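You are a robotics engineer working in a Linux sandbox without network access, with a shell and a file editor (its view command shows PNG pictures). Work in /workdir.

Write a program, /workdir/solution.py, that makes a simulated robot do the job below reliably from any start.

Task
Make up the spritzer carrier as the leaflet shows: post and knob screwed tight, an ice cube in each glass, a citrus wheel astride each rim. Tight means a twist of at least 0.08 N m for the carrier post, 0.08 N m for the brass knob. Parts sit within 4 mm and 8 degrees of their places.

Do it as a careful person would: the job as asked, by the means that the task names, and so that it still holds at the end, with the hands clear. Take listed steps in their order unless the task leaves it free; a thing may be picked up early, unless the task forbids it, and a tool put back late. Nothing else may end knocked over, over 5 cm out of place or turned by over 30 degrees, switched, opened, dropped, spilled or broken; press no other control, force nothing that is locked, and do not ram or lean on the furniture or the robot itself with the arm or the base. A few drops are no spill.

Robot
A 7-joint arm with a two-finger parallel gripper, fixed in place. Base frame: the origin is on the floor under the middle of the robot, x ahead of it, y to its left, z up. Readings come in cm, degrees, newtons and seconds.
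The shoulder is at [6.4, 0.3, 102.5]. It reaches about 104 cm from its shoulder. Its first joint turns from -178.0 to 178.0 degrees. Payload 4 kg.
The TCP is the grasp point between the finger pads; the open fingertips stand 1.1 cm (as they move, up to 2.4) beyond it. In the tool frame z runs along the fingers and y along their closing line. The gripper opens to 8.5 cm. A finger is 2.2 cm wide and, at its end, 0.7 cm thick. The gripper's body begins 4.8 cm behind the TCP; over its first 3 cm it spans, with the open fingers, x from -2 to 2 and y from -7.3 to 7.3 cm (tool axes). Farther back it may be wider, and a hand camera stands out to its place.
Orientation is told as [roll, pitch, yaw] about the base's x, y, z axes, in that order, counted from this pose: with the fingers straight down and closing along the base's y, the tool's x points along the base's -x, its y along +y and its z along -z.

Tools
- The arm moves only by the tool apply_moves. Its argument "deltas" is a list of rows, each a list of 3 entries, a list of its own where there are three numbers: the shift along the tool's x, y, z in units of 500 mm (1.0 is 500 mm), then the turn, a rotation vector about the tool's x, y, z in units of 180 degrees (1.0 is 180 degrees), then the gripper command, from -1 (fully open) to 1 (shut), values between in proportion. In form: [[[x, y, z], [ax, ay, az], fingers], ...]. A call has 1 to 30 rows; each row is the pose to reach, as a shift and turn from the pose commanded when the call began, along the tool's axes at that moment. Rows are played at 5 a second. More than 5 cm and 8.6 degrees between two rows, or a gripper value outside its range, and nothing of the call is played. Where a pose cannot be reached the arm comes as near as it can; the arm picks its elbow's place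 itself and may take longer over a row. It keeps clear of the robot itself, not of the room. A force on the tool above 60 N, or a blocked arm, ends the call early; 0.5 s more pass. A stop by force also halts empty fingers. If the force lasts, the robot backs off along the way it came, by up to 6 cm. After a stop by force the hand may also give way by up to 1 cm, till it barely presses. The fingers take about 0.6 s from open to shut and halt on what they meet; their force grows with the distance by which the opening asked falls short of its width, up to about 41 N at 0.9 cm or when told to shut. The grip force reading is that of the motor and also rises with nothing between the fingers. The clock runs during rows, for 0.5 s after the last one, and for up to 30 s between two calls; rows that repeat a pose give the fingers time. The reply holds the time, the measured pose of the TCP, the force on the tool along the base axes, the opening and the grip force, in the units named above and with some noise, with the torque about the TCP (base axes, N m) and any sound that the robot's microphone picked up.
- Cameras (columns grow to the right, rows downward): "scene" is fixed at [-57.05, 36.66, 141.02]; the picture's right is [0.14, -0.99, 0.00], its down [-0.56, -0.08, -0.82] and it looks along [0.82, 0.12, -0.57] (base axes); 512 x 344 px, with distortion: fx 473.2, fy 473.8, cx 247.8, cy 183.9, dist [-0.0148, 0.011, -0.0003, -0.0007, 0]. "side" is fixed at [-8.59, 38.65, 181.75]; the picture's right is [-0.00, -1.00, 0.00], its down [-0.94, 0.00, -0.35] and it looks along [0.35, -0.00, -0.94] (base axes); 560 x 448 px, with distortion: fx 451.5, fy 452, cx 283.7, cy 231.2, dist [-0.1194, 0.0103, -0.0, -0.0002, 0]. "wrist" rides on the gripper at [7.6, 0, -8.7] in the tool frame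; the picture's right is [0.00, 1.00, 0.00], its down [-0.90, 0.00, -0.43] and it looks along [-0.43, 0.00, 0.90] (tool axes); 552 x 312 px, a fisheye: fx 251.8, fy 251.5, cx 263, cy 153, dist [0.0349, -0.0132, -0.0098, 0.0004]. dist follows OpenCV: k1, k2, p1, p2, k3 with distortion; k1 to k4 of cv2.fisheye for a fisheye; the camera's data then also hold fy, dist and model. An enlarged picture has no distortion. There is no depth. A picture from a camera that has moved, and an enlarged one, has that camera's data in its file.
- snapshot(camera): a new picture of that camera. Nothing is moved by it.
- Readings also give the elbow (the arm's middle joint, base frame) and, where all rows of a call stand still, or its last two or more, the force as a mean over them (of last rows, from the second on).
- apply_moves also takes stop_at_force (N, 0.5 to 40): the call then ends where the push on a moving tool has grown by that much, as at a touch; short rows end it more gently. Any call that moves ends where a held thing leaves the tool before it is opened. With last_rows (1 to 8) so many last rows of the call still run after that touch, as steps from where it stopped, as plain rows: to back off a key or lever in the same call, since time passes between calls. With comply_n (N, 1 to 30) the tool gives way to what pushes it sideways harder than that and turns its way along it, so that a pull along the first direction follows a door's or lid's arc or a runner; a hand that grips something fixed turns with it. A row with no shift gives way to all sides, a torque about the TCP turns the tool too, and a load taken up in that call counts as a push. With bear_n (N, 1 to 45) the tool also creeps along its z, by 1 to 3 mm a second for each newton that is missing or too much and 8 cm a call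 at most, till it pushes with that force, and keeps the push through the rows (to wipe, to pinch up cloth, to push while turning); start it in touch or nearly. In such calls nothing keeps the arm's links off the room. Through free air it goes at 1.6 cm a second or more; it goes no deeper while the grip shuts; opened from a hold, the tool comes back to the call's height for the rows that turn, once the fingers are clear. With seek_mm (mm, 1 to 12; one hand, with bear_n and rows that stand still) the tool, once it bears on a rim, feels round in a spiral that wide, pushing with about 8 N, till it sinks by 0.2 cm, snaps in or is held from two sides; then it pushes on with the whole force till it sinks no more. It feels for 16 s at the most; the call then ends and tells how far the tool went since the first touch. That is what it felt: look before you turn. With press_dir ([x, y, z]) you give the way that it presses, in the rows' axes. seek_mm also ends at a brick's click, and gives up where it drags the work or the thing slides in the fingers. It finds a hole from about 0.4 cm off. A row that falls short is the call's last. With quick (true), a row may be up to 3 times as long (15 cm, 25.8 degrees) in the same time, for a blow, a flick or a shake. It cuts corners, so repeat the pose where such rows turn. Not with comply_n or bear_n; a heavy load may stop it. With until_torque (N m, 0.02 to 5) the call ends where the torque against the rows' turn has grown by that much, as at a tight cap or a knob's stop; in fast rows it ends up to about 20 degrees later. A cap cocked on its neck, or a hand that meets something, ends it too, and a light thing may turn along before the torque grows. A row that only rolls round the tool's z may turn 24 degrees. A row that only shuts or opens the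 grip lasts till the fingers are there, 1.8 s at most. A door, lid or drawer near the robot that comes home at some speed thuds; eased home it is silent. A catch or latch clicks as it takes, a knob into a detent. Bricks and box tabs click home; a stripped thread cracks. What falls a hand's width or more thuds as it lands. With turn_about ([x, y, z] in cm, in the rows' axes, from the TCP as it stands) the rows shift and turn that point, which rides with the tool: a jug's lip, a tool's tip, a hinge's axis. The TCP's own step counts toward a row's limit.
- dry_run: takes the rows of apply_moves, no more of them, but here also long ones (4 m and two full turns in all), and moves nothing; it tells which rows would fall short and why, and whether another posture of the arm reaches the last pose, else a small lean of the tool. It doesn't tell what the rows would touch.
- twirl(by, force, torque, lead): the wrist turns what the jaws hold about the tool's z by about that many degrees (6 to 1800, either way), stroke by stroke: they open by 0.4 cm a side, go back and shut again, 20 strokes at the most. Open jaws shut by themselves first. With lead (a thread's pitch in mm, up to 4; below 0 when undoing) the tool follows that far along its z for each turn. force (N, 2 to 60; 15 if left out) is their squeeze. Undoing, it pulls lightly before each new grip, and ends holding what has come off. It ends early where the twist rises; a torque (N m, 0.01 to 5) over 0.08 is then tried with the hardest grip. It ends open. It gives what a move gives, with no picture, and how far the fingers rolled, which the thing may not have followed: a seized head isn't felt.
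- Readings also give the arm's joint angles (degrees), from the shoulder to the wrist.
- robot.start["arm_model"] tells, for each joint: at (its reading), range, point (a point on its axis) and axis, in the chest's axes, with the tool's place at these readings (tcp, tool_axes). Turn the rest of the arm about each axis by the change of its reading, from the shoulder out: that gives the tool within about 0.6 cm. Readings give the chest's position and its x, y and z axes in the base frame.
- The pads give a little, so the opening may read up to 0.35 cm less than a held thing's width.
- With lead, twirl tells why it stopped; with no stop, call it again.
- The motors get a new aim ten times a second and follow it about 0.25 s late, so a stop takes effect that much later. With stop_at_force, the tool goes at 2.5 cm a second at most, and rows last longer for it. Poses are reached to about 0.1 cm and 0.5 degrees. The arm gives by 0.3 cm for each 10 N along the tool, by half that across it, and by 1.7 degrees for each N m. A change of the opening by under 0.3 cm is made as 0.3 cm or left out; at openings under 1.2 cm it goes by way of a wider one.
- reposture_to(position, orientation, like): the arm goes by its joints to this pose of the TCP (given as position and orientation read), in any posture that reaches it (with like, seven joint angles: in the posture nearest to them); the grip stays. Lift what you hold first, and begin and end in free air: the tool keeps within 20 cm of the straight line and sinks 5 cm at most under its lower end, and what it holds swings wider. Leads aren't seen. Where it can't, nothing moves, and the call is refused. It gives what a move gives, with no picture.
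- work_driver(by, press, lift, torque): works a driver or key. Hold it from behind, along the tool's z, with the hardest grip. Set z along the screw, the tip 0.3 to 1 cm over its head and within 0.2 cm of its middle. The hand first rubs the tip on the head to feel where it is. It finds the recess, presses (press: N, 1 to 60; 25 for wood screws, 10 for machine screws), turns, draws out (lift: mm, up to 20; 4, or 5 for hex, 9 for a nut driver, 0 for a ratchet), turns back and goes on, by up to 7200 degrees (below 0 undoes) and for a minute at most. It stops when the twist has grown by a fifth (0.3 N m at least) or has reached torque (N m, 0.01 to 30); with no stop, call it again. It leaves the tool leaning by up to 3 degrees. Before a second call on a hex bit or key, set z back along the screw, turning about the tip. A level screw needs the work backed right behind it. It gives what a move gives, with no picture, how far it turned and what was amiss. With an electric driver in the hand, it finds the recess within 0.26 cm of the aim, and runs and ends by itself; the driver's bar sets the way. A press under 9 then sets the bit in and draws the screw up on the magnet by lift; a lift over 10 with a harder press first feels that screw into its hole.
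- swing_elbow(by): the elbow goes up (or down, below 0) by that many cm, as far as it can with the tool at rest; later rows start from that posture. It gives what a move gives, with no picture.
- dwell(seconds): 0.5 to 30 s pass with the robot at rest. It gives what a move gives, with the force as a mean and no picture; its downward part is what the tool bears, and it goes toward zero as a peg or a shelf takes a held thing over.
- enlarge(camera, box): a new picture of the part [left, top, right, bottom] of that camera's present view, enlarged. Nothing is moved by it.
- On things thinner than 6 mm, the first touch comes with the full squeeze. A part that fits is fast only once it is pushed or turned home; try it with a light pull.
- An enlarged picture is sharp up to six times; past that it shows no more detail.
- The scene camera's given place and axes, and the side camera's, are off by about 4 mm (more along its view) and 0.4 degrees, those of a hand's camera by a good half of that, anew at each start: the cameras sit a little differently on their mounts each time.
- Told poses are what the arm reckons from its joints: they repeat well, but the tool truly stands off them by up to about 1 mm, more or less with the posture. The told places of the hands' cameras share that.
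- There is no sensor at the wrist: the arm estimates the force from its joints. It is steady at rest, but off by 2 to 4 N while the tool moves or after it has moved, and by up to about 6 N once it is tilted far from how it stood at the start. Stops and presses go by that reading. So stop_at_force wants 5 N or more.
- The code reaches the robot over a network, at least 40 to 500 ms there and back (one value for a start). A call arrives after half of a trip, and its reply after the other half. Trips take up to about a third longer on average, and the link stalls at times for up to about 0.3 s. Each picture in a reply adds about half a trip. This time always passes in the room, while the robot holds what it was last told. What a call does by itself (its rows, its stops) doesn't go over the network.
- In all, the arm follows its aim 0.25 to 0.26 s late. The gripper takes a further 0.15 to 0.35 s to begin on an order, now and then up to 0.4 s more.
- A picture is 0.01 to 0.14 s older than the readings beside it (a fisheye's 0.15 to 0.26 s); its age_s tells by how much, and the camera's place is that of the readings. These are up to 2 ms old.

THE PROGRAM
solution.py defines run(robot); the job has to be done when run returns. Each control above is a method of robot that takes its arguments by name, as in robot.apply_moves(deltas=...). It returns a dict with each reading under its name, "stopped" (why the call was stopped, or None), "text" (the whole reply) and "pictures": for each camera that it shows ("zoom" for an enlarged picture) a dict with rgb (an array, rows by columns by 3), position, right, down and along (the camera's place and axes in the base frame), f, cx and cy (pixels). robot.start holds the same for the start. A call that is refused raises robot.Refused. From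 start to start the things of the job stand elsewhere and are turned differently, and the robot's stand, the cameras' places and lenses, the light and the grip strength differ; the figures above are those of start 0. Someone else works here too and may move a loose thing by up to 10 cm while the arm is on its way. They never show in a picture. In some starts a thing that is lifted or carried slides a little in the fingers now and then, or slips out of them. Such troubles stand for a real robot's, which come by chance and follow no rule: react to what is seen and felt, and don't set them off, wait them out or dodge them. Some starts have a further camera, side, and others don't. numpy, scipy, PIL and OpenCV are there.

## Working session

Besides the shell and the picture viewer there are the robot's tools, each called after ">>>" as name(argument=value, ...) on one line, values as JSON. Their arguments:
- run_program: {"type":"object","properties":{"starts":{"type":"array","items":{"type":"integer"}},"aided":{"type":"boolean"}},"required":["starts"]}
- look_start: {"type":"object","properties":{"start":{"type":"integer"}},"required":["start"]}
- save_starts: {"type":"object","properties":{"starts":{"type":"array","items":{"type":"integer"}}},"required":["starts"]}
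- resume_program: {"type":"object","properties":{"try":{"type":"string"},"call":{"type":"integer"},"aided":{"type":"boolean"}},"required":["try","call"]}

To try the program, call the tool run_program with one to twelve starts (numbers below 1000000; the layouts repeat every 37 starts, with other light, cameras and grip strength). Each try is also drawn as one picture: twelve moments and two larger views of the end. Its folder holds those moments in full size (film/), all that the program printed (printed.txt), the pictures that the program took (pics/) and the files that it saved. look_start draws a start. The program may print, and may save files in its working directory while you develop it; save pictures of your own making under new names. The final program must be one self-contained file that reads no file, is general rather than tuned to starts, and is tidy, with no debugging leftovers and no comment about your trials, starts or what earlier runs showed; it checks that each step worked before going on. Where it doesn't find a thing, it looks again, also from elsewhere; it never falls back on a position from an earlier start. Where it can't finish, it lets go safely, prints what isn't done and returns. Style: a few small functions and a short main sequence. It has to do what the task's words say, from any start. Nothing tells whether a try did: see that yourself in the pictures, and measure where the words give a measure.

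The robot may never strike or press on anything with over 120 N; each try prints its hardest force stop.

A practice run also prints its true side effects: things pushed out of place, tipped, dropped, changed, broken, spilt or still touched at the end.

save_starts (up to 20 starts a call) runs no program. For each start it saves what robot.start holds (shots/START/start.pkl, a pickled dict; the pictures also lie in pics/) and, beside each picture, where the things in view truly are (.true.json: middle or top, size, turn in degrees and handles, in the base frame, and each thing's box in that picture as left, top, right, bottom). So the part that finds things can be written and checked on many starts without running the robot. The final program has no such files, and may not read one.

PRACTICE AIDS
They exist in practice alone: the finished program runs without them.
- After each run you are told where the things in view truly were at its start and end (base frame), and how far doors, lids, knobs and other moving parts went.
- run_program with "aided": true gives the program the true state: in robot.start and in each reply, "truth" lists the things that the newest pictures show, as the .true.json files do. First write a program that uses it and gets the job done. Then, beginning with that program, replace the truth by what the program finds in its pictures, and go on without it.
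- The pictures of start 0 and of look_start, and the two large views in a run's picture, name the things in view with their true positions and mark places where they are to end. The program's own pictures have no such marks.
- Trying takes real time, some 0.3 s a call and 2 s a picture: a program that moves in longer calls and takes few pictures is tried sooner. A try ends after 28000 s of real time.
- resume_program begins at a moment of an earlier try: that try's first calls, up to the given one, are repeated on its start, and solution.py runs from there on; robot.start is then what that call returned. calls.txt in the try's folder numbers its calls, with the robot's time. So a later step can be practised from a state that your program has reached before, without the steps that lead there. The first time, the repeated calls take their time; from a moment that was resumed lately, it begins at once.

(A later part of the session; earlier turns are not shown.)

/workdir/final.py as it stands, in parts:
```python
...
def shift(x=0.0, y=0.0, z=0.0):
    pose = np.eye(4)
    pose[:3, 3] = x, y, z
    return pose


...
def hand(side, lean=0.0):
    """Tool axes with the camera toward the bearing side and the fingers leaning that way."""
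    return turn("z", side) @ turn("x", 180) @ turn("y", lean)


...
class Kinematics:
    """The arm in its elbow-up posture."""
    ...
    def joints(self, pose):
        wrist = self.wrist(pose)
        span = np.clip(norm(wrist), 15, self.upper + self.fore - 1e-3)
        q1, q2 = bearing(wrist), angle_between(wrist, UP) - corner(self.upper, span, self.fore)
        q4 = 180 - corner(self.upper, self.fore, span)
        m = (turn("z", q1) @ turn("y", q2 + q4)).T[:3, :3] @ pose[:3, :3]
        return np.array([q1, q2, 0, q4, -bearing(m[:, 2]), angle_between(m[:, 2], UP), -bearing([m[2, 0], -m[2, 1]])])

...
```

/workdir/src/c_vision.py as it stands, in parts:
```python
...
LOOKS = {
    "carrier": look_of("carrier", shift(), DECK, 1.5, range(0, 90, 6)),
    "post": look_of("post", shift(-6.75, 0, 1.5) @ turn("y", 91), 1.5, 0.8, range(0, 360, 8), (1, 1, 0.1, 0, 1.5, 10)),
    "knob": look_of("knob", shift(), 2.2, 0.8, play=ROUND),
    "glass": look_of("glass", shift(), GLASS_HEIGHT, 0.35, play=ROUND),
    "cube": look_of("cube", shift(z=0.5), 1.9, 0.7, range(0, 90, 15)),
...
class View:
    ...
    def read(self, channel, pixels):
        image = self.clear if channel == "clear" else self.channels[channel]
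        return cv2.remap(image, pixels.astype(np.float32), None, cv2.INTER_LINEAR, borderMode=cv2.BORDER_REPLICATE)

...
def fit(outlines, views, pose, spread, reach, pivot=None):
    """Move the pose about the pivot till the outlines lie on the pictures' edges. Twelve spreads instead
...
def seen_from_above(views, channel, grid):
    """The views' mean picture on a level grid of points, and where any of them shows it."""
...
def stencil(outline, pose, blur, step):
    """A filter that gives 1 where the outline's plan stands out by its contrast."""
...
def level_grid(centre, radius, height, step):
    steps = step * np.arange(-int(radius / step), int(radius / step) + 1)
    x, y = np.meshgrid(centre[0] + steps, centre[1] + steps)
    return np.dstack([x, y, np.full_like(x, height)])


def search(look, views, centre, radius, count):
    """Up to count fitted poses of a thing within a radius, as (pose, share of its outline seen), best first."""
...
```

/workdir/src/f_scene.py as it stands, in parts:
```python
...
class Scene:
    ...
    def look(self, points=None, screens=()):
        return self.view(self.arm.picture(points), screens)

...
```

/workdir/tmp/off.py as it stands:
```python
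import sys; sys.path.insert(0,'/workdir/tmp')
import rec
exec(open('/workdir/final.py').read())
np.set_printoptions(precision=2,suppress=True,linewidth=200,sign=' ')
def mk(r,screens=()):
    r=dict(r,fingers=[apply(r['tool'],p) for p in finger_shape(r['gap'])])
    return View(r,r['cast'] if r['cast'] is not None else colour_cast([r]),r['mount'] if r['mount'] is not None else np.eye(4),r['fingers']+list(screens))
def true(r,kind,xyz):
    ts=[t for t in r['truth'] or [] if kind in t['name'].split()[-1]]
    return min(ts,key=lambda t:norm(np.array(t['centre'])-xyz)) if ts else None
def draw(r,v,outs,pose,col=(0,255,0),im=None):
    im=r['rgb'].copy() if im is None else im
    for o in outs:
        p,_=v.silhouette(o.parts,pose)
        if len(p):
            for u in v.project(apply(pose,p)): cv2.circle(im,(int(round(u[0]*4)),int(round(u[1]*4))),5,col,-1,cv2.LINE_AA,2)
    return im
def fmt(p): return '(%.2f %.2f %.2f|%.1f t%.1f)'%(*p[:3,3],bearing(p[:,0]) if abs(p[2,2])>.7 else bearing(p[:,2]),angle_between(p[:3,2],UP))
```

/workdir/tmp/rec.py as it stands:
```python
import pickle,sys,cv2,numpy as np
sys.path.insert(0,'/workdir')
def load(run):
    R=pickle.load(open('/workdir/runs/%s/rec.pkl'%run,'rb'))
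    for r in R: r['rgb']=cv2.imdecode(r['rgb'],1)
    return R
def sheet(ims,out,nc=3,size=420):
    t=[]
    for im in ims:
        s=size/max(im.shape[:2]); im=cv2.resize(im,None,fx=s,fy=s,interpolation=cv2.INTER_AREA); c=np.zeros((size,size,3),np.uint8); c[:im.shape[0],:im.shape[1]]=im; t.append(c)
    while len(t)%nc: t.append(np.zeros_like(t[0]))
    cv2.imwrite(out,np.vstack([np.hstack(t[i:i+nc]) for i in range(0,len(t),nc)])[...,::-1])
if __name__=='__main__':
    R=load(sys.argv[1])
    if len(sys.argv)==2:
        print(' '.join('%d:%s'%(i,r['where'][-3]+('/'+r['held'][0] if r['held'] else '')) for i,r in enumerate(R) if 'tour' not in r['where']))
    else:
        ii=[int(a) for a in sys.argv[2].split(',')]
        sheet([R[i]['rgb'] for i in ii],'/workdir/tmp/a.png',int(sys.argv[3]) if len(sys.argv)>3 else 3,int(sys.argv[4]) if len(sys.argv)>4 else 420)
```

>>> run_program(starts=[148,149,150,151,152,153,154,155,156,157,158,159])

```text
start 148: the program ran to its end; ended at 911 s after 297 calls; force stops 0; side effects: none; picture: runs/070_start148/film.png
truly, at the start (base frame, cm): spritzer carrier middle [23.4, 37.8, 76.0], turned -133.0 degrees; spritzer glass middle [-5.1, 58.3, 78.2], turned -19.0 degrees; berry ice cube middle [31.4, 22.4, 75.9], turned -46.0 degrees; lime wheel middle [51.7, 37.3, 76.9], turned 28.0 degrees; spritzer glass middle [8.3, 77.5, 78.2], turned -112.0 degrees; berry ice cube middle [36.0, 18.6, 75.9], turned -42.0 degrees; lemon wheel middle [54.1, 32.6, 76.9], turned 28.0 degrees; spritzer glass middle [15.5, 52.7, 78.2], turned 99.0 degrees; berry ice cube middle [35.2, 27.0, 75.9], turned -38.0 degrees; lime wheel middle [56.5, 28.0, 76.9], turned 28.0 degrees; spritzer glass middle [8.4,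 59.4, 78.2], turned -35.0 degrees; berry ice cube middle [39.8, 23.2, 75.9], turned -34.0 degrees; lemon wheel middle [59.0, 23.4, 76.9], turned 28.0 degrees; carrier post middle [35.7, 51.1, 75.4], turned 129.0 degrees; brass knob middle [21.5, 63.2, 75.6], turned -137.0 degrees; ice dish middle [35.6, 22.8, 74.6], turned -40.0 degrees
truly, at the end (base frame, cm): spritzer carrier middle [23.4, 37.7, 76.0], turned -134.0 degrees; spritzer glass middle [15.9, 37.5, 79.4], turned 28.0 degrees; berry ice cube middle [23.7, 30.1, 77.5], turned 43.0 degrees; lime wheel middle [23.8, 27.5, 83.0], turned -88.0 degrees; spritzer glass middle [23.7, 30.1, 79.4], turned -66.0 degrees; berry ice cube middle [15.8, 37.6, 77.5], turned 137.0 degrees; lemon wheel middle [13.2, 37.5, 83.0], turned -178.0 degrees; spritzer glass middle [23.3, 45.3, 79.4], turned -50.0 degrees; berry ice cube middle [31.2, 38.0, 77.5], turned -47.0 degrees; lime wheel middle [23.2, 48.0, 83.0], turned 91.0 degrees; spritzer glass middle [31.1, 37.9, 79.4], turned 12.0 degrees; berry ice cube middle [23.3, 45.4, 77.5], turned -133.0 degrees; lemon wheel middle [33.8, 38.1, 83.0], turned 2.0 degrees; carrier post middle [23.4, 37.7, 83.6], turned -64.0 degrees; brass knob middle [23.4, 37.7, 91.0], turned 8.0 degrees; ice dish middle [35.6, 22.8, 74.6], turned -40.0 degrees
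14 done 373 s  [] c 0.05/1 c 0.03/0 c 0.08/-3 c 0.08/-3 w 0.15/-0 w 0.14/0 w 0.11/0 w 0.11/0

start 149: the program ran to its end; ended at 1528 s after 691 calls; force stops 0; side effects: none; picture: runs/070_start149/film.png
truly, at the start (base frame, cm): spritzer carrier middle [42.8, 54.9, 76.0], turned 38.0 degrees; spritzer glass middle [23.5, 45.1, 78.2], turned -132.0 degrees; berry ice cube middle [46.9, 22.7, 75.9], turned -54.0 degrees; lime wheel middle [58.4, 43.8, 76.9], turned 49.0 degrees; spritzer glass middle [11.1, 59.1, 78.2], turned 6.0 degrees; berry ice cube middle [50.9, 18.3, 75.9], turned -50.0 degrees; lemon wheel middle [62.3, 40.4, 76.9], turned 49.0 degrees; spritzer glass middle [24.5, 61.0, 78.2], turned 19.0 degrees; berry ice cube middle [51.4, 26.8, 75.9], turned -46.0 degrees; lime wheel middle [66.3, 37.0, 76.9], turned 49.0 degrees; spritzer glass middle [22.3, 78.5, 78.2], turned -22.0 degrees; berry ice cube middle [55.4, 22.3, 75.9], turned -42.0 degrees; lemon wheel middle [70.2, 33.6, 76.9], turned 49.0 degrees; carrier post middle [15.9, 69.5, 75.4], turned 121.0 degrees; brass knob middle [34.1, 77.0, 75.6], turned -172.0 degrees; ice dish middle [51.1, 22.5, 74.6], turned -48.0 degrees
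truly, at the end (base frame, cm): spritzer carrier middle [42.7, 54.9, 76.0], turned 38.0 degrees; spritzer glass middle [43.7, 62.5, 79.4], turned -95.0 degrees; berry ice cube middle [35.3, 55.7, 77.5], turned 38.0 degrees; lime wheel middle [43.9, 65.2, 83.0], turned 83.0 degrees; spritzer glass middle [50.3, 53.9, 79.4], turned 134.0 degrees; berry ice cube middle [50.3, 54.0, 77.5], turned -53.0 degrees; lemon wheel middle [53.0, 53.8, 83.0], turned -7.0 degrees; spritzer glass middle [35.3, 55.8, 79.4], turned 51.0 degrees; berry ice cube middle [41.7, 47.4, 77.5], turned 39.0 degrees; lime wheel middle [41.5, 44.6, 83.0], turned 83.0 degrees; spritzer glass middle [41.8, 47.3, 79.4], turned 62.0 degrees; berry ice cube middle [43.9, 62.4, 77.5], turned -50.0 degrees; lemon wheel middle [32.5, 56.1, 83.0], turned 173.0 degrees; carrier post middle [42.7, 54.9, 83.6], turned -104.0 degrees; brass knob middle [42.7, 54.9, 91.0], turned -154.0 degrees; leaflet middle [65.0, 65.8, 87.3], turned -48.0 degrees
14 done 668 s  ['knob:close_on the knob is not in the fingers', 'glass:fill the thing has slipped from the fingers', 'shake_ice', 'shake_ice', 'shake_ice', 'shake_ice', 'shake_ice', 'shake_ice', 'shake_ice', 'cube:shake_ice the thing has slipped from the fingers', 'shake_ice', 'shake_ice', 'shake_ice', 'cube:track_carrier the carrier is no longer where it w', 'shake_ice', 'shake_ice', 'shake_ice'] c 0.19/1 c 0.16/1 c 0.18/0 c 0.12/-0 w 0.14/-0 w 0.04/-0 w 0.15/-0 w 0.15/-0

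start 150: the program ran to its end; ended at 995 s after 335 calls; force stops 0; side effects: none; picture: runs/070_start150/film.png
truly, at the start (base frame, cm): spritzer carrier middle [42.7, 36.3, 76.0], turned -43.0 degrees; spritzer glass middle [16.7, 45.8, 78.2], turned -53.0 degrees; berry ice cube middle [45.7, 11.4, 75.9], turned -43.0 degrees; lime wheel middle [54.6, 25.0, 76.9], turned 48.0 degrees; spritzer glass middle [18.2, 68.0, 78.2], turned 40.0 degrees; berry ice cube middle [50.5, 7.8, 75.9], turned -39.0 degrees; lemon wheel middle [58.5, 21.5, 76.9], turned 48.0 degrees; spritzer glass middle [26.9, 60.2, 78.2], turned -33.0 degrees; berry ice cube middle [49.3, 16.2, 75.9], turned -35.0 degrees; lime wheel middle [62.4, 18.1, 76.9], turned 48.0 degrees; spritzer glass middle [11.8, 39.4, 78.2], turned 48.0 degrees; berry ice cube middle [54.1, 12.6, 75.9], turned -31.0 degrees; lemon wheel middle [66.3, 14.6, 76.9], turned 48.0 degrees; carrier post middle [18.1, 34.4, 75.2], turned 156.0 degrees; brass knob middle [9.0, 57.4, 75.6], turned -120.0 degrees; ice dish middle [49.9, 12.0, 74.6], turned -37.0 degrees
truly, at the end (base frame, cm): spritzer carrier middle [42.7, 36.4, 76.0], turned -46.0 degrees; spritzer glass middle [35.0, 36.5, 79.4], turned 51.0 degrees; berry ice cube middle [42.6, 28.8, 77.5], turned -136.0 degrees; lime wheel middle [52.9, 36.2, 83.0], turned 0.0 degrees; spritzer glass middle [50.2, 36.3, 79.4], turned 106.0 degrees; berry ice cube middle [35.1, 36.4, 77.5], turned -45.0 degrees; lemon wheel middle [42.8, 46.6, 83.0], turned 89.0 degrees; spritzer glass middle [42.7, 44.0, 79.4], turned 101.0 degrees; berry ice cube middle [50.3, 36.3, 77.5], turned 45.0 degrees; lime wheel middle [32.3, 36.4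, 83.0], turned 179.0 degrees; spritzer glass middle [42.5, 28.8, 79.4], turned -168.0 degrees; berry ice cube middle [42.7, 43.9, 77.5], turned -137.0 degrees; lemon wheel middle [42.6, 26.0, 83.0], turned -91.0 degrees; carrier post middle [42.7, 36.4, 83.6], turned 94.0 degrees; brass knob middle [42.7, 36.4, 91.0], turned 0.0 degrees; leaflet middle [59.7, 54.5, 87.3], turned -37.0 degrees
14 done 423 s  ['turn_ice', 'turn_ice'] c 0.04/1 c 0.10/-1 c 0.02/1 c 0.08/-2 w 0.09/-0 w 0.05/-0 w 0.11/0 w 0.08/-0

start 151: the program ran to its end; ended at 1488 s after 726 calls; force stops 0; side effects: none; picture: runs/070_start151/film.png
truly, at the start (base frame, cm): spritzer carrier middle [33.1, 41.0, 76.0], turned 151.0 degrees; spritzer glass middle [26.1, 19.4, 78.2], turned -109.0 degrees; berry ice cube middle [43.2, 10.3, 75.9], turned -36.0 degrees; lime wheel middle [54.4, 32.3, 76.9], turned 30.0 degrees; spritzer glass middle [6.8, 64.8, 78.2], turned -173.0 degrees; berry ice cube middle [48.4, 7.3, 75.9], turned -32.0 degrees; lemon wheel middle [57.0, 27.8, 76.9], turned 30.0 degrees; spritzer glass middle [7.0, 45.9, 78.2], turned -67.0 degrees; berry ice cube middle [46.2, 15.5, 75.9], turned -28.0 degrees; lime wheel middle [59.6, 23.3, 76.9], turned 30.0 degrees; spritzer glass middle [15.8, 53.9, 78.2], turned -123.0 degrees; berry ice cube middle [51.4, 12.5, 75.9], turned -24.0 degrees; lemon wheel middle [62.2, 18.8, 76.9], turned 30.0 degrees; carrier post middle [15.2, 34.0, 75.4], turned -57.0 degrees; brass knob middle [25.4, 65.4, 75.6], turned 143.0 degrees; ice dish middle [47.3, 11.4, 74.6], turned -30.0 degrees
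truly, at the end (base frame, cm): spritzer carrier middle [33.0, 40.9, 76.0], turned 150.0 degrees; spritzer glass middle [26.1, 19.4, 78.2], turned -109.0 degrees; berry ice cube middle [43.2, 10.3, 75.9], turned -36.0 degrees; lime wheel middle [54.4, 32.3, 76.9], turned 30.0 degrees; spritzer glass middle [35.0, 33.5, 79.4], turned -112.0 degrees; berry ice cube middle [48.4, 7.3, 75.9], turned -32.0 degrees; lemon wheel middle [57.0, 27.8, 76.9], turned 30.0 degrees; spritzer glass middle [40.4, 42.9, 79.4], turned -7.0 degrees; berry ice cube middle [46.2, 15.5, 75.9], turned -28.0 degrees; lime wheel middle [59.6, 23.3, 76.9], turned 30.0 degrees; spritzer glass middle [31.0, 48.3, 79.4], turned 27.0 degrees; berry ice cube middle [51.4, 12.5, 75.9], turned -24.0 degrees; lemon wheel middle [62.2, 18.8, 76.9], turned 30.0 degrees; carrier post middle [33.0, 40.9, 83.6], turned -159.0 degrees; brass knob middle [33.0, 40.9, 91.0], turned -82.0 degrees
5 done 643 s  ['glass:fill no glass was found', 'glass:fill no glass was found', 'glass:fill no glass was found', 'glass:fill no glass was found', 'glass:fill no glass was found', 'glass:fill no glass was found']

start 152: the program ran to its end; ended at 1246 s after 464 calls; force stops 0; side effects: none; picture: runs/070_start152/film.png
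truly, at the start (base frame, cm): spritzer carrier middle [44.5, 37.1, 76.0], turned -76.0 degrees; spritzer glass middle [18.2, 38.9, 78.2], turned -149.0 degrees; berry ice cube middle [50.6, 8.5, 75.9], turned -63.0 degrees; lime wheel middle [61.3, 19.8, 76.9], turned 56.0 degrees; spritzer glass middle [21.6, 28.0, 78.2], turned 118.0 degrees; berry ice cube middle [53.8, 3.5, 75.9], turned -59.0 degrees; lemon wheel middle [65.6, 16.9, 76.9], turned 56.0 degrees; spritzer glass middle [14.1, 48.9, 78.2], turned -38.0 degrees; berry ice cube middle [55.6, 11.8, 75.9], turned -55.0 degrees; lime wheel middle [70.0, 14.0, 76.9], turned 56.0 degrees; spritzer glass middle [26.8, 51.8, 78.2], turned -44.0 degrees; berry ice cube middle [58.9, 6.8, 75.9], turned -51.0 degrees; lemon wheel middle [74.3, 11.2, 76.9], turned 56.0 degrees; carrier post middle [31.7, 22.1, 75.4], turned 146.0 degrees; brass knob middle [44.3, 69.6, 75.6], turned 14.0 degrees; ice dish middle [54.7, 7.7, 74.6], turned -57.0 degrees
truly, at the end (base frame, cm): spritzer carrier middle [44.4, 37.1, 76.0], turned -76.0 degrees; spritzer glass middle [38.0, 40.9, 79.4], turned 91.0 degrees; berry ice cube middle [38.2, 40.9, 77.5], turned -164.0 degrees; lime wheel middle [53.3, 31.7, 83.0], turned -31.0 degrees; spritzer glass middle [40.5, 30.5, 79.4], turned 32.0 degrees; berry ice cube middle [50.9, 33.3, 77.5], turned -76.0 degrees; lemon wheel middle [49.8, 45.8, 83.0], turned 59.0 degrees; spritzer glass middle [48.4, 43.6, 79.4], turned -153.0 degrees; berry ice cube middle [40.6, 30.6, 77.5], turned -76.0 degrees; lime wheel middle [35.7, 42.3, 83.0], turned -31.0 degrees; spritzer glass middle [51.0, 33.1, 79.4], turned 52.0 degrees; berry ice cube middle [48.4, 43.6, 77.5], turned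 -167.0 degrees; lemon wheel middle [39.1, 28.2, 83.0], turned 59.0 degrees; carrier post middle [44.4, 37.1, 83.6], turned 117.0 degrees; brass knob middle [44.4, 37.1, 91.0], turned 94.0 degrees; leaflet middle [66.1, 51.9, 87.3], turned -47.0 degrees
14 done 526 s  ['shake_ice', 'turn_ice', 'shake_ice', 'shake_ice', 'shake_ice', 'shake_ice', 'turn_ice', 'turn_ice'] c 0.29/2 c 0.11/-0 c 0.24/0 c 0.08/-1 w 0.15/0 w 0.04/-0 w 0.05/0 w 0.10/0

start 153: the program ran to its end; ended at 939 s after 347 calls; force stops 0; side effects: none; picture: runs/070_start153/film.png
truly, at the start (base frame, cm): spritzer carrier middle [41.4, 31.5, 76.0], turned -151.0 degrees; spritzer glass middle [18.5, 43.7, 78.2], turned 124.0 degrees; berry ice cube middle [53.2, 17.3, 75.9], turned -69.0 degrees; lime wheel middle [66.9, 31.2, 76.9], turned 62.0 degrees; spritzer glass middle [32.9, 51.5, 78.2], turned 127.0 degrees; berry ice cube middle [56.0, 12.0, 75.9], turned -65.0 degrees; lemon wheel middle [71.4, 28.7, 76.9], turned 62.0 degrees; spritzer glass middle [35.0, 63.6, 78.2], turned -159.0 degrees; berry ice cube middle [58.5, 20.0, 75.9], turned -61.0 degrees; lime wheel middle [76.0, 26.2, 76.9], turned 62.0 degrees; spritzer glass middle [20.1, 69.6, 78.2], turned 18.0 degrees; berry ice cube middle [61.3, 14.7, 75.9], turned -57.0 degrees; lemon wheel middle [80.6, 23.7, 76.9], turned 62.0 degrees; carrier post middle [11.7, 54.8, 75.4], turned 128.0 degrees; brass knob middle [48.7, 53.7, 75.6], turned 146.0 degrees; ice dish middle [57.2, 16.0, 74.6], turned -63.0 degrees
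truly, at the end (base frame, cm): spritzer carrier middle [41.2, 31.5, 76.0], turned -155.0 degrees; spritzer glass middle [43.9, 38.7, 79.4], turned -122.0 degrees; berry ice cube middle [34.1, 34.2, 77.5], turned 27.0 degrees; lime wheel middle [44.9, 41.3, 83.0], turned 70.0 degrees; spritzer glass middle [48.5, 29.0, 79.4], turned 125.0 degrees; berry ice cube middle [48.3, 28.8, 77.5], turned -65.0 degrees; lemon wheel middle [51.0, 28.0, 83.0], turned -20.0 degrees; spritzer glass middle [34.1, 34.2, 79.4], turned -74.0 degrees; berry ice cube middle [38.4, 24.5, 77.5], turned 22.0 degrees; lime wheel middle [37.8, 21.8, 83.0], turned 70.0 degrees; spritzer glass middle [38.6, 24.4, 79.4], turned -48.0 degrees; berry ice cube middle [43.9, 38.8, 77.5], turned -62.0 degrees; lemon wheel middle [31.5, 35.0, 83.0], turned -20.0 degrees; carrier post middle [41.2, 31.5, 83.6], turned -85.0 degrees; brass knob middle [41.2, 31.5, 91.0], turned -125.0 degrees; ice dish middle [57.2, 16.0, 74.6], turned -63.0 degrees
14 done 405 s  ['seek', 'shake_ice', 'turn_ice', 'shake_ice'] c 0.07/3 c 0.10/3 c 0.27/-3 c 0.18/1 w 0.07/-0 w 0.14/-0 w 0.12/-0 w 0.06/-0

start 154: the program ran to its end; ended at 1074 s after 378 calls; force stops 0; side effects: none; picture: runs/070_start154/film.png
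truly, at the start (base frame, cm): spritzer carrier middle [28.5, 40.3, 76.0], turned -110.0 degrees; spritzer glass middle [15.0, 55.5, 78.2], turned -41.0 degrees; berry ice cube middle [39.1, 17.3, 75.9], turned -50.0 degrees; lime wheel middle [48.3, 32.8, 76.9], turned 70.0 degrees; spritzer glass middle [15.9, 72.7, 78.2], turned 108.0 degrees; berry ice cube middle [43.5, 13.1, 75.9], turned -46.0 degrees; lemon wheel middle [53.2, 31.0, 76.9], turned 70.0 degrees; spritzer glass middle [22.6, 62.9, 78.2], turned 148.0 degrees; berry ice cube middle [43.3, 21.6, 75.9], turned -42.0 degrees; lime wheel middle [58.1, 29.3, 76.9], turned 70.0 degrees; spritzer glass middle [-0.4, 68.1, 78.2], turned 171.0 degrees; berry ice cube middle [47.6, 17.4, 75.9], turned -38.0 degrees; lemon wheel middle [63.0, 27.5, 76.9], turned 70.0 degrees; carrier post middle [3.1, 55.5, 75.4], turned -114.0 degrees; brass knob middle [26.0, 70.4, 75.6], turned -70.0 degrees
truly, at the end (base frame, cm): spritzer carrier middle [28.3, 40.2, 76.0], turned -118.0 degrees; spritzer glass middle [35.6, 42.5, 79.4], turned 112.0 degrees; berry ice cube middle [21.0, 38.0, 77.5], turned 63.0 degrees; lime wheel middle [25.2, 50.1, 83.0], turned 107.0 degrees; spritzer glass middle [21.0, 37.9, 79.4], turned 110.0 degrees; berry ice cube middle [35.6, 42.2, 77.5], turned 64.0 degrees; lemon wheel middle [38.2, 43.3, 83.0], turned 18.0 degrees; spritzer glass middle [26.1, 47.5, 79.4], turned -149.0 degrees; berry ice cube middle [30.6, 33.0, 77.5], turned -26.0 degrees; lime wheel middle [31.3, 30.3, 83.0], turned -73.0 degrees; spritzer glass middle [30.6, 32.9, 79.4], turned 174.0 degrees; berry ice cube middle [26.0, 47.4, 77.5], turned 154.0 degrees; lemon wheel middle [18.5, 37.1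, 83.0], turned -162.0 degrees; carrier post middle [28.3, 40.2, 83.6], turned 152.0 degrees; brass knob middle [28.3, 40.2, 91.0], turned -10.0 degrees
14 done 454 s  ['glass:close_on the glass is not in the fingers', 'shake_ice'] c 0.05/2 c 0.09/3 c 0.09/1 c 0.28/3 w 0.02/-0 w 0.04/-0 w 0.10/0 w 0.03/-0

start 155: the program ran to its end; ended at 1019 s after 357 calls; force stops 0; side effects: none; picture: runs/070_start155/film.png
truly, at the start (base frame, cm): spritzer carrier middle [37.8, 23.8, 76.0], turned -49.0 degrees; spritzer glass middle [29.2, 46.8, 78.2], turned 98.0 degrees; berry ice cube middle [52.2, 12.2, 75.9], turned -74.0 degrees; lime wheel middle [60.9, 32.4, 76.9], turned 47.0 degrees; spritzer glass middle [15.0, 55.1, 78.2], turned 126.0 degrees; berry ice cube middle [54.5, 6.6, 75.9], turned -70.0 degrees; lemon wheel middle [64.7, 28.9, 76.9], turned 47.0 degrees; spritzer glass middle [34.7, 72.1, 78.2], turned 156.0 degrees; berry ice cube middle [57.7, 14.4, 75.9], turned -66.0 degrees; lime wheel middle [68.6, 25.4, 76.9], turned 47.0 degrees; spritzer glass middle [48.4, 35.2, 78.2], turned -40.0 degrees; berry ice cube middle [60.0, 8.9, 75.9], turned -62.0 degrees; lemon wheel middle [72.4, 21.8, 76.9], turned 47.0 degrees; carrier post middle [46.2, 50.9, 75.4], turned 160.0 degrees; brass knob middle [24.8, 61.2, 75.6], turned 33.0 degrees
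truly, at the end (base frame, cm): spritzer carrier middle [37.7, 23.8, 76.0], turned -51.0 degrees; spritzer glass middle [45.4, 22.9, 79.4], turned 47.0 degrees; berry ice cube middle [37.0, 16.2, 77.5], turned -52.0 degrees; lime wheel middle [48.0, 22.7, 83.0], turned -6.0 degrees; spritzer glass middle [36.8, 16.2, 79.4], turned -106.0 degrees; berry ice cube middle [38.6, 31.3, 77.5], turned -142.0 degrees; lemon wheel middle [38.7, 34.0, 83.0], turned 84.0 degrees; spritzer glass middle [30.2, 24.6, 79.4], turned 46.0 degrees; berry ice cube middle [30.4, 24.6, 77.5], turned -138.0 degrees; lime wheel middle [27.5, 24.8, 83.0], turned 174.0 degrees; spritzer glass middle [38.6, 31.3, 79.4], turned -1.0 degrees; berry ice cube middle [45.4, 22.9, 77.5], turned -138.0 degrees; lemon wheel middle [36.7, 13.5, 83.0], turned -97.0 degrees; carrier post middle [37.7, 23.8, 83.6], turned 140.0 degrees; brass knob middle [37.7, 23.8, 91.0], turned 149.0 degrees; ice dish middle [56.1, 10.5, 74.6], turned -68.0 degrees
14 done 416 s  ['lime wheel:fill the thing has slipped from the fingers'] c 0.28/4 c 0.06/-0 c 0.03/4 c 0.04/1 w 0.08/0 w 0.08/-0 w 0.07/0 w 0.11/-0

start 156: the program ran to its end; ended at 1069 s after 415 calls; force stops 0; side effects: none; picture: runs/070_start156/film.png
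truly, at the start (base frame, cm): spritzer carrier middle [42.3, 36.8, 76.0], turned -57.0 degrees; spritzer glass middle [13.2, 43.4, 78.2], turned -23.0 degrees; berry ice cube middle [45.4, 9.8, 75.9], turned -49.0 degrees; lime wheel middle [57.7, 21.8, 76.9], turned 54.0 degrees; spritzer glass middle [27.9, 48.6, 78.2], turned 146.0 degrees; berry ice cube middle [49.7, 5.7, 75.9], turned -45.0 degrees; lemon wheel middle [61.9, 18.8, 76.9], turned 54.0 degrees; spritzer glass middle [23.7, 68.0, 78.2], turned 45.0 degrees; berry ice cube middle [49.5, 14.1, 75.9], turned -41.0 degrees; lime wheel middle [66.1, 15.7, 76.9], turned 54.0 degrees; spritzer glass middle [16.8, 57.7, 78.2], turned 143.0 degrees; berry ice cube middle [53.9, 10.0, 75.9], turned -37.0 degrees; lemon wheel middle [70.2, 12.6, 76.9], turned 54.0 degrees; carrier post middle [20.3, 39.2, 75.4], turned -129.0 degrees; brass knob middle [38.0, 58.6, 75.6], turned -173.0 degrees
truly, at the end (base frame, cm): spritzer carrier middle [42.3, 36.9, 76.0], turned -61.0 degrees; spritzer glass middle [49.6, 34.7, 79.4], turned -83.0 degrees; berry ice cube middle [40.2, 29.6, 77.5], turned 29.0 degrees; lime wheel middle [52.2, 34.0, 83.0], turned -16.0 degrees; spritzer glass middle [44.4, 44.3, 79.4], turned -95.0 degrees; berry ice cube middle [44.4, 44.2, 77.5], turned 33.0 degrees; lemon wheel middle [45.2, 46.8, 83.0], turned 74.0 degrees; spritzer glass middle [40.2, 29.4, 79.4], turned -47.0 degrees; berry ice cube middle [35.1, 38.9, 77.5], turned -151.0 degrees; lime wheel middle [32.3, 39.8, 83.0], turned 164.0 degrees; spritzer glass middle [35.0, 39.1, 79.4], turned -168.0 degrees; berry ice cube middle [49.6, 34.8, 77.5], turned -150.0 degrees; lemon wheel middle [39.4, 26.9,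 83.0], turned -106.0 degrees; carrier post middle [42.3, 36.9, 83.6], turned -102.0 degrees; brass knob middle [42.3, 36.9, 91.0], turned -51.0 degrees; leaflet middle [64.2, 54.4, 87.3], turned -45.0 degrees
14 done 475 s  ['post:sight the post is no longer where it was', 'glass:fill the thing has slipped from the fingers', 'shake_ice', 'turn_ice'] c 0.18/-0 c 0.07/-2 c 0.09/3 c 0.06/4 w 0.05/-0 w 0.07/0 w 0.08/-0 w 0.10/0

start 157: the program ran to its end; ended at 945 s after 327 calls; force stops 0; side effects: none; picture: runs/070_start157/film.png
truly, at the start (base frame, cm): spritzer carrier middle [43.9, 38.0, 76.0], turned -51.0 degrees; spritzer glass middle [17.6, 74.8, 78.2], turned 115.0 degrees; berry ice cube middle [55.3, 21.7, 75.9], turned -79.0 degrees; lime wheel middle [64.8, 34.7, 76.9], turned 44.0 degrees; spritzer glass middle [24.3, 47.9, 78.2], turned -12.0 degrees; berry ice cube middle [57.0, 16.0, 75.9], turned -75.0 degrees; lemon wheel middle [68.4, 31.0, 76.9], turned 44.0 degrees; spritzer glass middle [31.9, 66.2, 78.2], turned 154.0 degrees; berry ice cube middle [61.1, 23.5, 75.9], turned -71.0 degrees; lime wheel middle [72.1, 27.3, 76.9], turned 44.0 degrees; spritzer glass middle [14.1, 54.2, 78.2], turned -30.0 degrees; berry ice cube middle [62.8, 17.7, 75.9], turned -67.0 degrees; lemon wheel middle [75.7, 23.5, 76.9], turned 44.0 degrees; carrier post middle [38.8, 55.7, 75.4], turned 28.0 degrees; brass knob middle [5.6, 59.3, 75.6], turned -97.0 degrees; leaflet middle [55.9, 68.9, 87.3], turned -48.0 degrees
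truly, at the end (base frame, cm): spritzer carrier middle [43.8, 38.0, 76.0], turned -56.0 degrees; spritzer glass middle [42.4, 30.6, 79.4], turned 104.0 degrees; berry ice cube middle [36.5, 39.5, 77.5], turned 35.0 degrees; lime wheel middle [54.0, 36.1, 83.0], turned -10.0 degrees; spritzer glass middle [45.3, 45.5, 79.4], turned 112.0 degrees; berry ice cube middle [51.5, 36.7, 77.5], turned 120.0 degrees; lemon wheel middle [45.7, 48.1, 83.0], turned 80.0 degrees; spritzer glass middle [36.4, 39.4, 79.4], turned 158.0 degrees; berry ice cube middle [42.5, 30.4, 77.5], turned -58.0 degrees; lime wheel middle [33.8, 39.9, 83.0], turned 170.0 degrees; spritzer glass middle [51.3, 36.6, 79.4], turned 91.0 degrees; berry ice cube middle [45.2, 45.4, 77.5], turned -56.0 degrees; lemon wheel middle [41.9, 27.8, 83.0], turned 79.0 degrees; carrier post middle [43.8, 38.0, 83.6], turned 106.0 degrees; brass knob middle [43.8, 38.0, 91.0], turned 24.0 degrees; leaflet middle [55.9, 68.9, 87.3], turned -48.0 degrees
14 done 409 s  ['shake_ice'] c 0.14/-0 c 0.20/-2 c 0.21/-3 c 0.01/-0 w 0.04/0 w 0.08/0 w 0.01/0 w 0.07/0

start 158: the program ran to its end; ended at 1276 s after 451 calls; force stops 0; side effects: none; picture: runs/070_start158/film.png
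truly, at the start (base frame, cm): spritzer carrier middle [50.8, 37.3, 76.0], turned -46.0 degrees; spritzer glass middle [19.4, 58.1, 78.2], turned -54.0 degrees; berry ice cube middle [50.7, 14.2, 75.9], turned -64.0 degrees; lime wheel middle [66.1, 29.5, 76.9], turned 32.0 degrees; spritzer glass middle [22.7, 48.1, 78.2], turned -118.0 degrees; berry ice cube middle [53.9, 9.1, 75.9], turned -60.0 degrees; lemon wheel middle [68.8, 25.1, 76.9], turned 32.0 degrees; spritzer glass middle [34.4, 44.6, 78.2], turned 177.0 degrees; berry ice cube middle [55.8, 17.4, 75.9], turned -56.0 degrees; lime wheel middle [71.5, 20.6, 76.9], turned 32.0 degrees; spritzer glass middle [32.5, 58.2, 78.2], turned -149.0 degrees; berry ice cube middle [59.0, 12.3, 75.9], turned -52.0 degrees; lemon wheel middle [74.3, 16.2, 76.9], turned 32.0 degrees; carrier post middle [44.4, 59.7, 75.4], turned -44.0 degrees; brass knob middle [28.3, 39.0, 75.6], turned 49.0 degrees
truly, at the end (base frame, cm): spritzer carrier middle [50.7, 37.4, 76.0], turned -52.0 degrees; spritzer glass middle [58.3, 36.5, 79.4], turned 74.0 degrees; berry ice cube middle [43.3, 38.3, 77.5], turned -53.0 degrees; lime wheel middle [61.0, 36.2, 83.0], turned -7.0 degrees; spritzer glass middle [51.7, 45.1, 79.4], turned -50.0 degrees; berry ice cube middle [58.5, 36.6, 77.5], turned -142.0 degrees; lemon wheel middle [51.9, 47.7, 83.0], turned 83.0 degrees; spritzer glass middle [43.2, 38.2, 79.4], turned -64.0 degrees; berry ice cube middle [49.7, 29.8, 77.5], turned -51.0 degrees; lime wheel middle [40.5, 38.7, 83.0], turned 173.0 degrees; spritzer glass middle [49.8, 29.9, 79.4], turned -40.0 degrees; berry ice cube middle [51.7, 45.1, 77.5], turned -50.0 degrees; lemon wheel middle [49.5, 27.2, 83.0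], turned -97.0 degrees; carrier post middle [50.7, 37.4, 83.6], turned 180.0 degrees; brass knob middle [50.7, 37.4, 91.0], turned 90.0 degrees; leaflet middle [68.4, 56.4, 87.3], turned -45.0 degrees
14 done 527 s  ['glass:fill the thing has slipped from the fingers', 'glass:sight the glass is no longer where it was', 'shake_ice', 'turn_ice', 'shake_ice', 'turn_ice'] c 0.13/-1 c 0.18/-0 c 0.16/1 c 0.12/1 w 0.07/-0 w 0.08/0 w 0.01/-0 w 0.06/-0

start 159: the program ran to its end; ended at 1156 s after 492 calls; force stops 0; side effects: none; picture: runs/070_start159/film.png
truly, at the start (base frame, cm): spritzer carrier middle [42.2, 38.1, 76.0], turned -153.0 degrees; spritzer glass middle [28.7, 58.5, 78.2], turned 8.0 degrees; berry ice cube middle [48.4, 15.7, 75.9], turned -54.0 degrees; lime wheel middle [64.9, 35.0, 76.9], turned 16.0 degrees; spritzer glass middle [18.1, 45.4, 78.2], turned -162.0 degrees; berry ice cube middle [52.5, 11.2, 75.9], turned -50.0 degrees; lemon wheel middle [66.4, 30.0, 76.9], turned 16.0 degrees; spritzer glass middle [14.9, 70.7, 78.2], turned -146.0 degrees; berry ice cube middle [52.9, 19.7, 75.9], turned -46.0 degrees; lime wheel middle [67.8, 25.0, 76.9], turned 16.0 degrees; spritzer glass middle [8.2, 53.3, 78.2], turned -96.0 degrees; berry ice cube middle [56.9, 15.3, 75.9], turned -42.0 degrees; lemon wheel middle [69.3, 20.0, 76.9], turned 16.0 degrees; carrier post middle [41.6, 61.6, 75.4], turned 91.0 degrees; brass knob middle [35.6, 75.0, 75.6], turned -120.0 degrees; ice dish middle [52.7, 15.5, 74.6], turned -48.0 degrees
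truly, at the end (base frame, cm): spritzer carrier middle [42.1, 38.1, 76.0], turned -159.0 degrees; spritzer glass middle [35.2, 41.1, 79.4], turned 29.0 degrees; berry ice cube middle [39.0, 31.0, 77.5], turned 22.0 degrees; lime wheel middle [38.1, 28.5, 83.0], turned 67.0 degrees; spritzer glass middle [45.2, 45.0, 79.4], turned 129.0 degrees; berry ice cube middle [49.1, 35.0, 77.5], turned -158.0 degrees; lemon wheel middle [32.9, 42.3, 83.0], turned 156.0 degrees; spritzer glass middle [39.1, 31.0, 79.4], turned -140.0 degrees; berry ice cube middle [35.2, 41.1, 77.5], turned 22.0 degrees; lime wheel middle [46.2, 47.4, 83.0], turned 67.0 degrees; spritzer glass middle [49.2, 34.9, 79.4], turned -163.0 degrees; berry ice cube middle [45.4, 44.8, 77.5], turned -70.0 degrees; lemon wheel middle [51.7, 34.0, 83.0], turned -24.0 degrees; carrier post middle [42.1, 38.1, 83.6], turned -166.0 degrees; brass knob middle [42.1, 38.1, 91.0], turned -74.0 degrees; leaflet middle [64.2, 61.4, 87.3], turned -45.0 degrees
14 done 530 s  ['post:close_on the post is not in the fingers', 'post:sight the post is no longer where it was', 'shake_ice', 'shake_ice', 'shake_ice', 'shake_ice', 'turn_ice'] c 0.33/-3 c 0.07/0 c 0.08/0 c 0.16/1 w 0.21/0 w 0.13/0 w 0.15/0 w 0.14/-0
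```

```bash
cd /workdir; grep -n "search\|survey\|TROUBLE" runs/070_start151/log.txt | head -30 | cut -c1-300; python3 tmp/rec.py 070_start151 0,1,2,3,4,5,6 4 460
```

```text
1:survey 
17: search ['carrier'] 2.8 33,41:0.94 40,37:0.23 25,36:0.10
18: search ['leaflet'] 0.0 47,52:0.81 85,42:0.42 56,42:0.41 38,61:0.40 67,69:0.37 65,32:0.22 73,53:0.18 51,76:0.15
28: search ['post'] 1.5 12,40:0.97 11,39:0.27 13,39:0.24 56,66:0.23 18,29:0.23 19,31:0.22 63,19:0.21 18,31:0.21
29: search ['cube'] 1.9 48,7:0.93 43,10:0.90 46,15:0.90 51,12:0.89 -6,20:0.32 40,65:0.26 59,47:0.23 9,28:0.22
30: search ['wheel'] 3.6 54,32:0.75 62,19:0.69 60,23:0.67 57,28:0.67 26,64:0.36 14,38:0.34 25,67:0.30 59,43:0.28
31: search ['knob'] 2.2 25,65:0.86 12,38:0.23 57,28:0.22 66,54:0.21 63,68:0.20 60,23:0.20 63,18:0.19 55,64:0.18
32: search ['glass'] 8.5 7,46:0.95 16,54:0.94 7,65:0.93 59,78:0.40 56,78:0.35 53,76:0.31 54,82:0.30 51,84:0.27
34:  search ['glass'] 8.5 -13,35:0.13
35:  search [] 2.9000000000000004 -6,16:0.35
36:  search [] 4.2809112002613094 -1,20:0.25
37:  search ['glass'] 11.3 
38:  search [] 5.7 
39:  search [] 7.080911200261309 
52: search ['post'] 1.5 12,40:0.98 11,39:0.27 46,45:0.26 18,29:0.25 18,31:0.22 19,30:0.20 13,39:0.20 13,38:0.18
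53: search ['cube'] 1.9 48,7:0.94 51,12:0.92 46,15:0.92 43,10:0.91 -6,21:0.29 54,13:0.27 -7,24:0.17 7,30:0.16
54: search ['wheel'] 3.6 54,32:0.74 60,23:0.71 62,19:0.69 57,28:0.69 13,38:0.40 11,39:0.24 52,31:0.23 60,17:0.23
55: search ['knob'] 2.2 25,65:0.91 54,33:0.21 57,28:0.20 60,23:0.19 13,38:0.18 62,18:0.18 19,30:0.09
56: search ['glass'] 8.5 7,65:0.97 16,54:0.95 7,46:0.94 51,83:0.30 56,78:0.27 58,76:0.27 53,81:0.26 55,84:0.20
58:  search ['glass'] 8.5 -15,34:0.18 26,-9:0.06
59:  search [] 2.9000000000000004 
60:  search [] 4.2809112002613094 
61:  search ['glass'] 11.3 
62:  search [] 5.7 
63:  search [] 7.080911200261309 
64:-> survey mount [-0.   -0.02 -0.23 -0.   -0.13 -0.19] carrier (33.24 40.89 74.00|151.2 t0.0) post(11.68 39.70 75.66|-57.3 t91.5) cube(48.35 7.16 74.50|58.5 t0.0) cube(43.15 10.17 74.50|54.4 t0.0) cube(46.19 15.40 74.50|61.1 t0.0) cube(51.38 12.37 74.50|65.2 t0.0) lime(54.45 32.18 76.95|29.5 t0.0)
230: TROUBLE in fill no glass was found
235:survey 
270:  search ['glass'] 8.5 -14,35:0.10
271:  search [] 2.9000000000000004 -13,14:0.50 52,-16:0.46 50,-14:0.44 32,-2:0.35 79,7:0.31 44,76:0.29 26,-5:0.28 71,77:0.27
```

View /workdir/tmp/a.png

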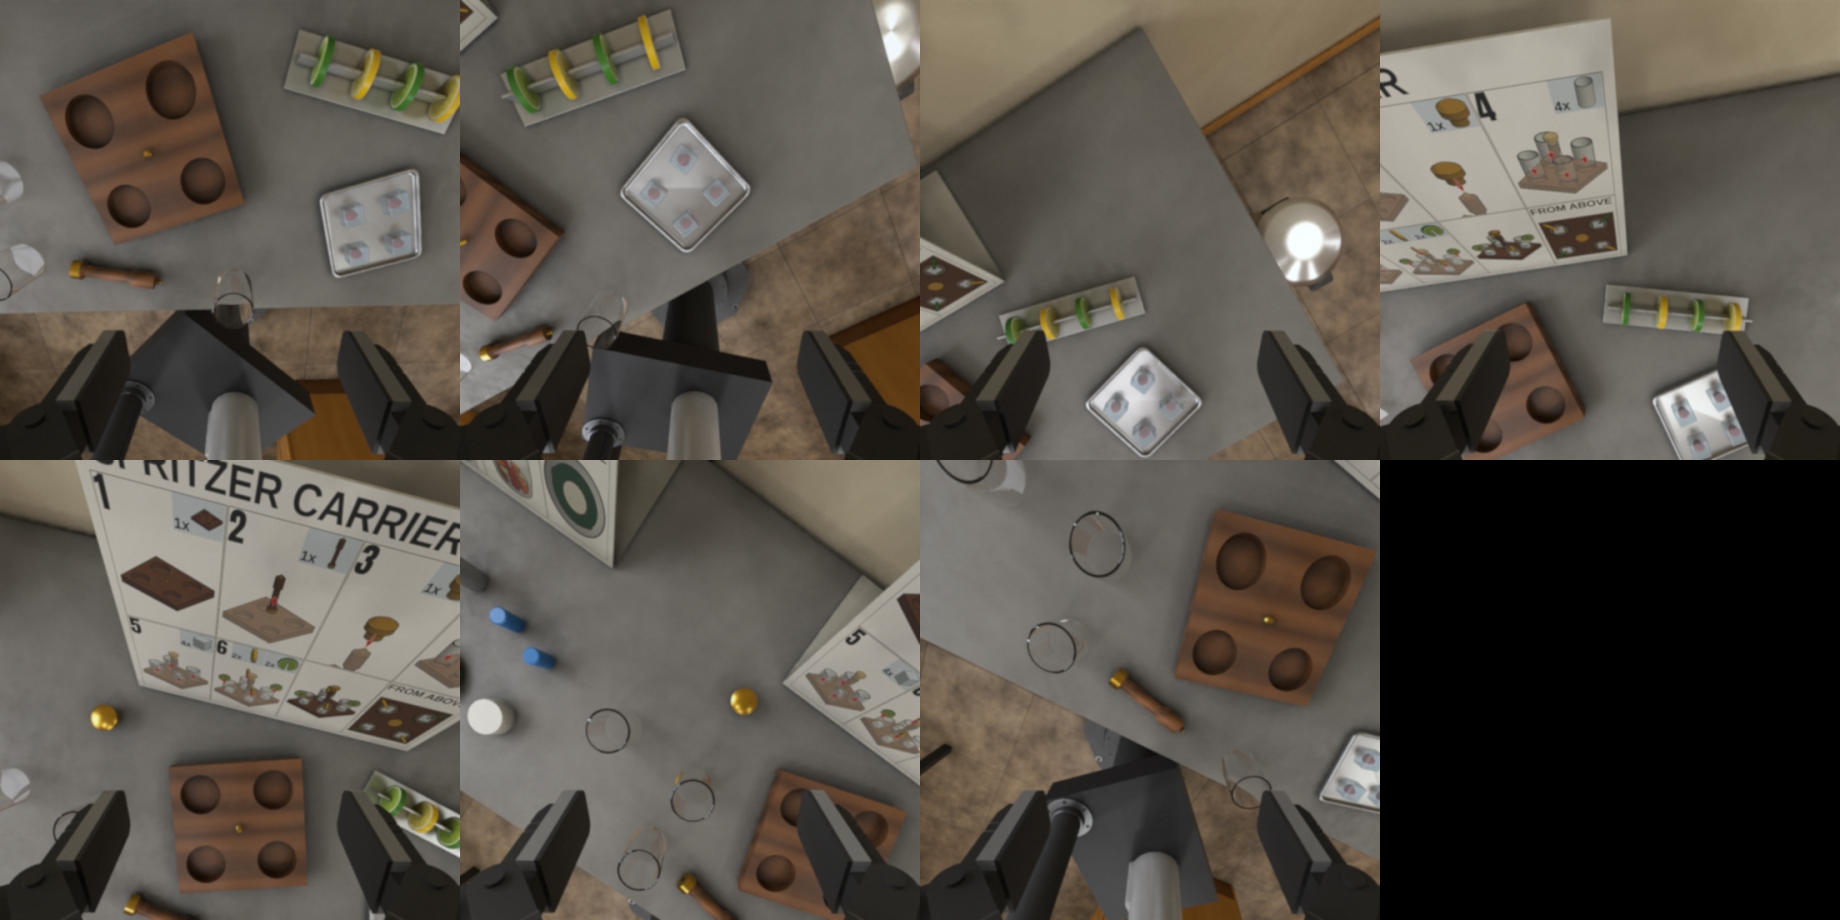

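```bash
cd /workdir && cat > tmp/t1.py <<'E'
exec(open('/workdir/tmp/off.py').read())
import pickle
R=rec.load('070_start151'); late=R[17]
V=[mk(dict(r,cast=late['cast'],mount=late['mount'])) for r in R[:7]]
c=np.array([26.1,19.4,74]); look=LOOKS['glass']
print([('%.2f'%q,p[:2,3]) for p,q in search(look,V,c,3,2)])
for sel in ([0],[1],[6],[0,1,6],range(7)):
    vs=[V[i] for i in sel]; step=.175; grid=level_grid(c,6,82.5,step)
    sc=[cv2.filter2D(seen_from_above(vs,o.channel,grid)[0],-1,stencil(o,np.eye(4),look.blur,step))[30:39,30:39].max() for o in look.signs]
    p,q=fit(look.outlines,vs,shift(*c),look.play,.35); print(list(sel),np.array(sc),'%.2f'%q,p[:2,3])
K=Kinematics(pickle.load(open('shots/3/start.pkl','rb')))
cam=shift(7.6,0,-8.7)
for d,l,h in ((42,0,36),(36,10,36),(34,10,36),(34,14,36),(32,12,32),(36,16,36),(33,8,36)):
    p=shift(K.shoulder[0]+d,K.shoulder[1],74+h)@hand(0,l); print(d,l,h,K.joints(p),(p@cam)[:3,3]-[K.shoulder[0],0,74])
E
python3 tmp/t1.py
```

```text
[]
[0] [ 0.06  0.67] 0.62 [ 26.16  19.23]
[1] [ 0.1   0.59] 0.63 [ 26.1  19.3]
[6] [ 0.44  0.41] 0.88 [ 26.15  19.32]
[0, 1, 6] [ 0.1   0.63] 0.72 [ 26.14  19.28]
[0, 1, 2, 3, 4, 5, 6] [ 0.1   0.63] 0.72 [ 26.14  19.28]
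42 0 36 [ 0.   14.64  0.   79.43  0.   85.93 -0.  ] [ 49.6    0.01  44.7 ]
36 10 36 [ 0.   -0.75  0.   98.18  0.   72.57 -0.  ] [ 41.97   0.01  45.89]
34 10 36 [  0.    -3.49   0.   100.78   0.    72.71  -0.  ] [ 39.97   0.01  45.89]
34 14 36 [  0.    -6.33   0.   104.12   0.    68.21  -0.  ] [ 39.27   0.01  46.28]
32 12 32 [  0.    -6.61   0.   111.34   0.    63.27  -0.  ] [ 37.63   0.01  42.09]
36 16 36 [  0.    -4.95   0.   103.44   0.    65.51  -0.  ] [ 40.91   0.01  46.46]
33 8 36 [  0.    -3.43   0.   100.42   0.    75.01  -0.  ] [ 39.32   0.01  45.67]
```

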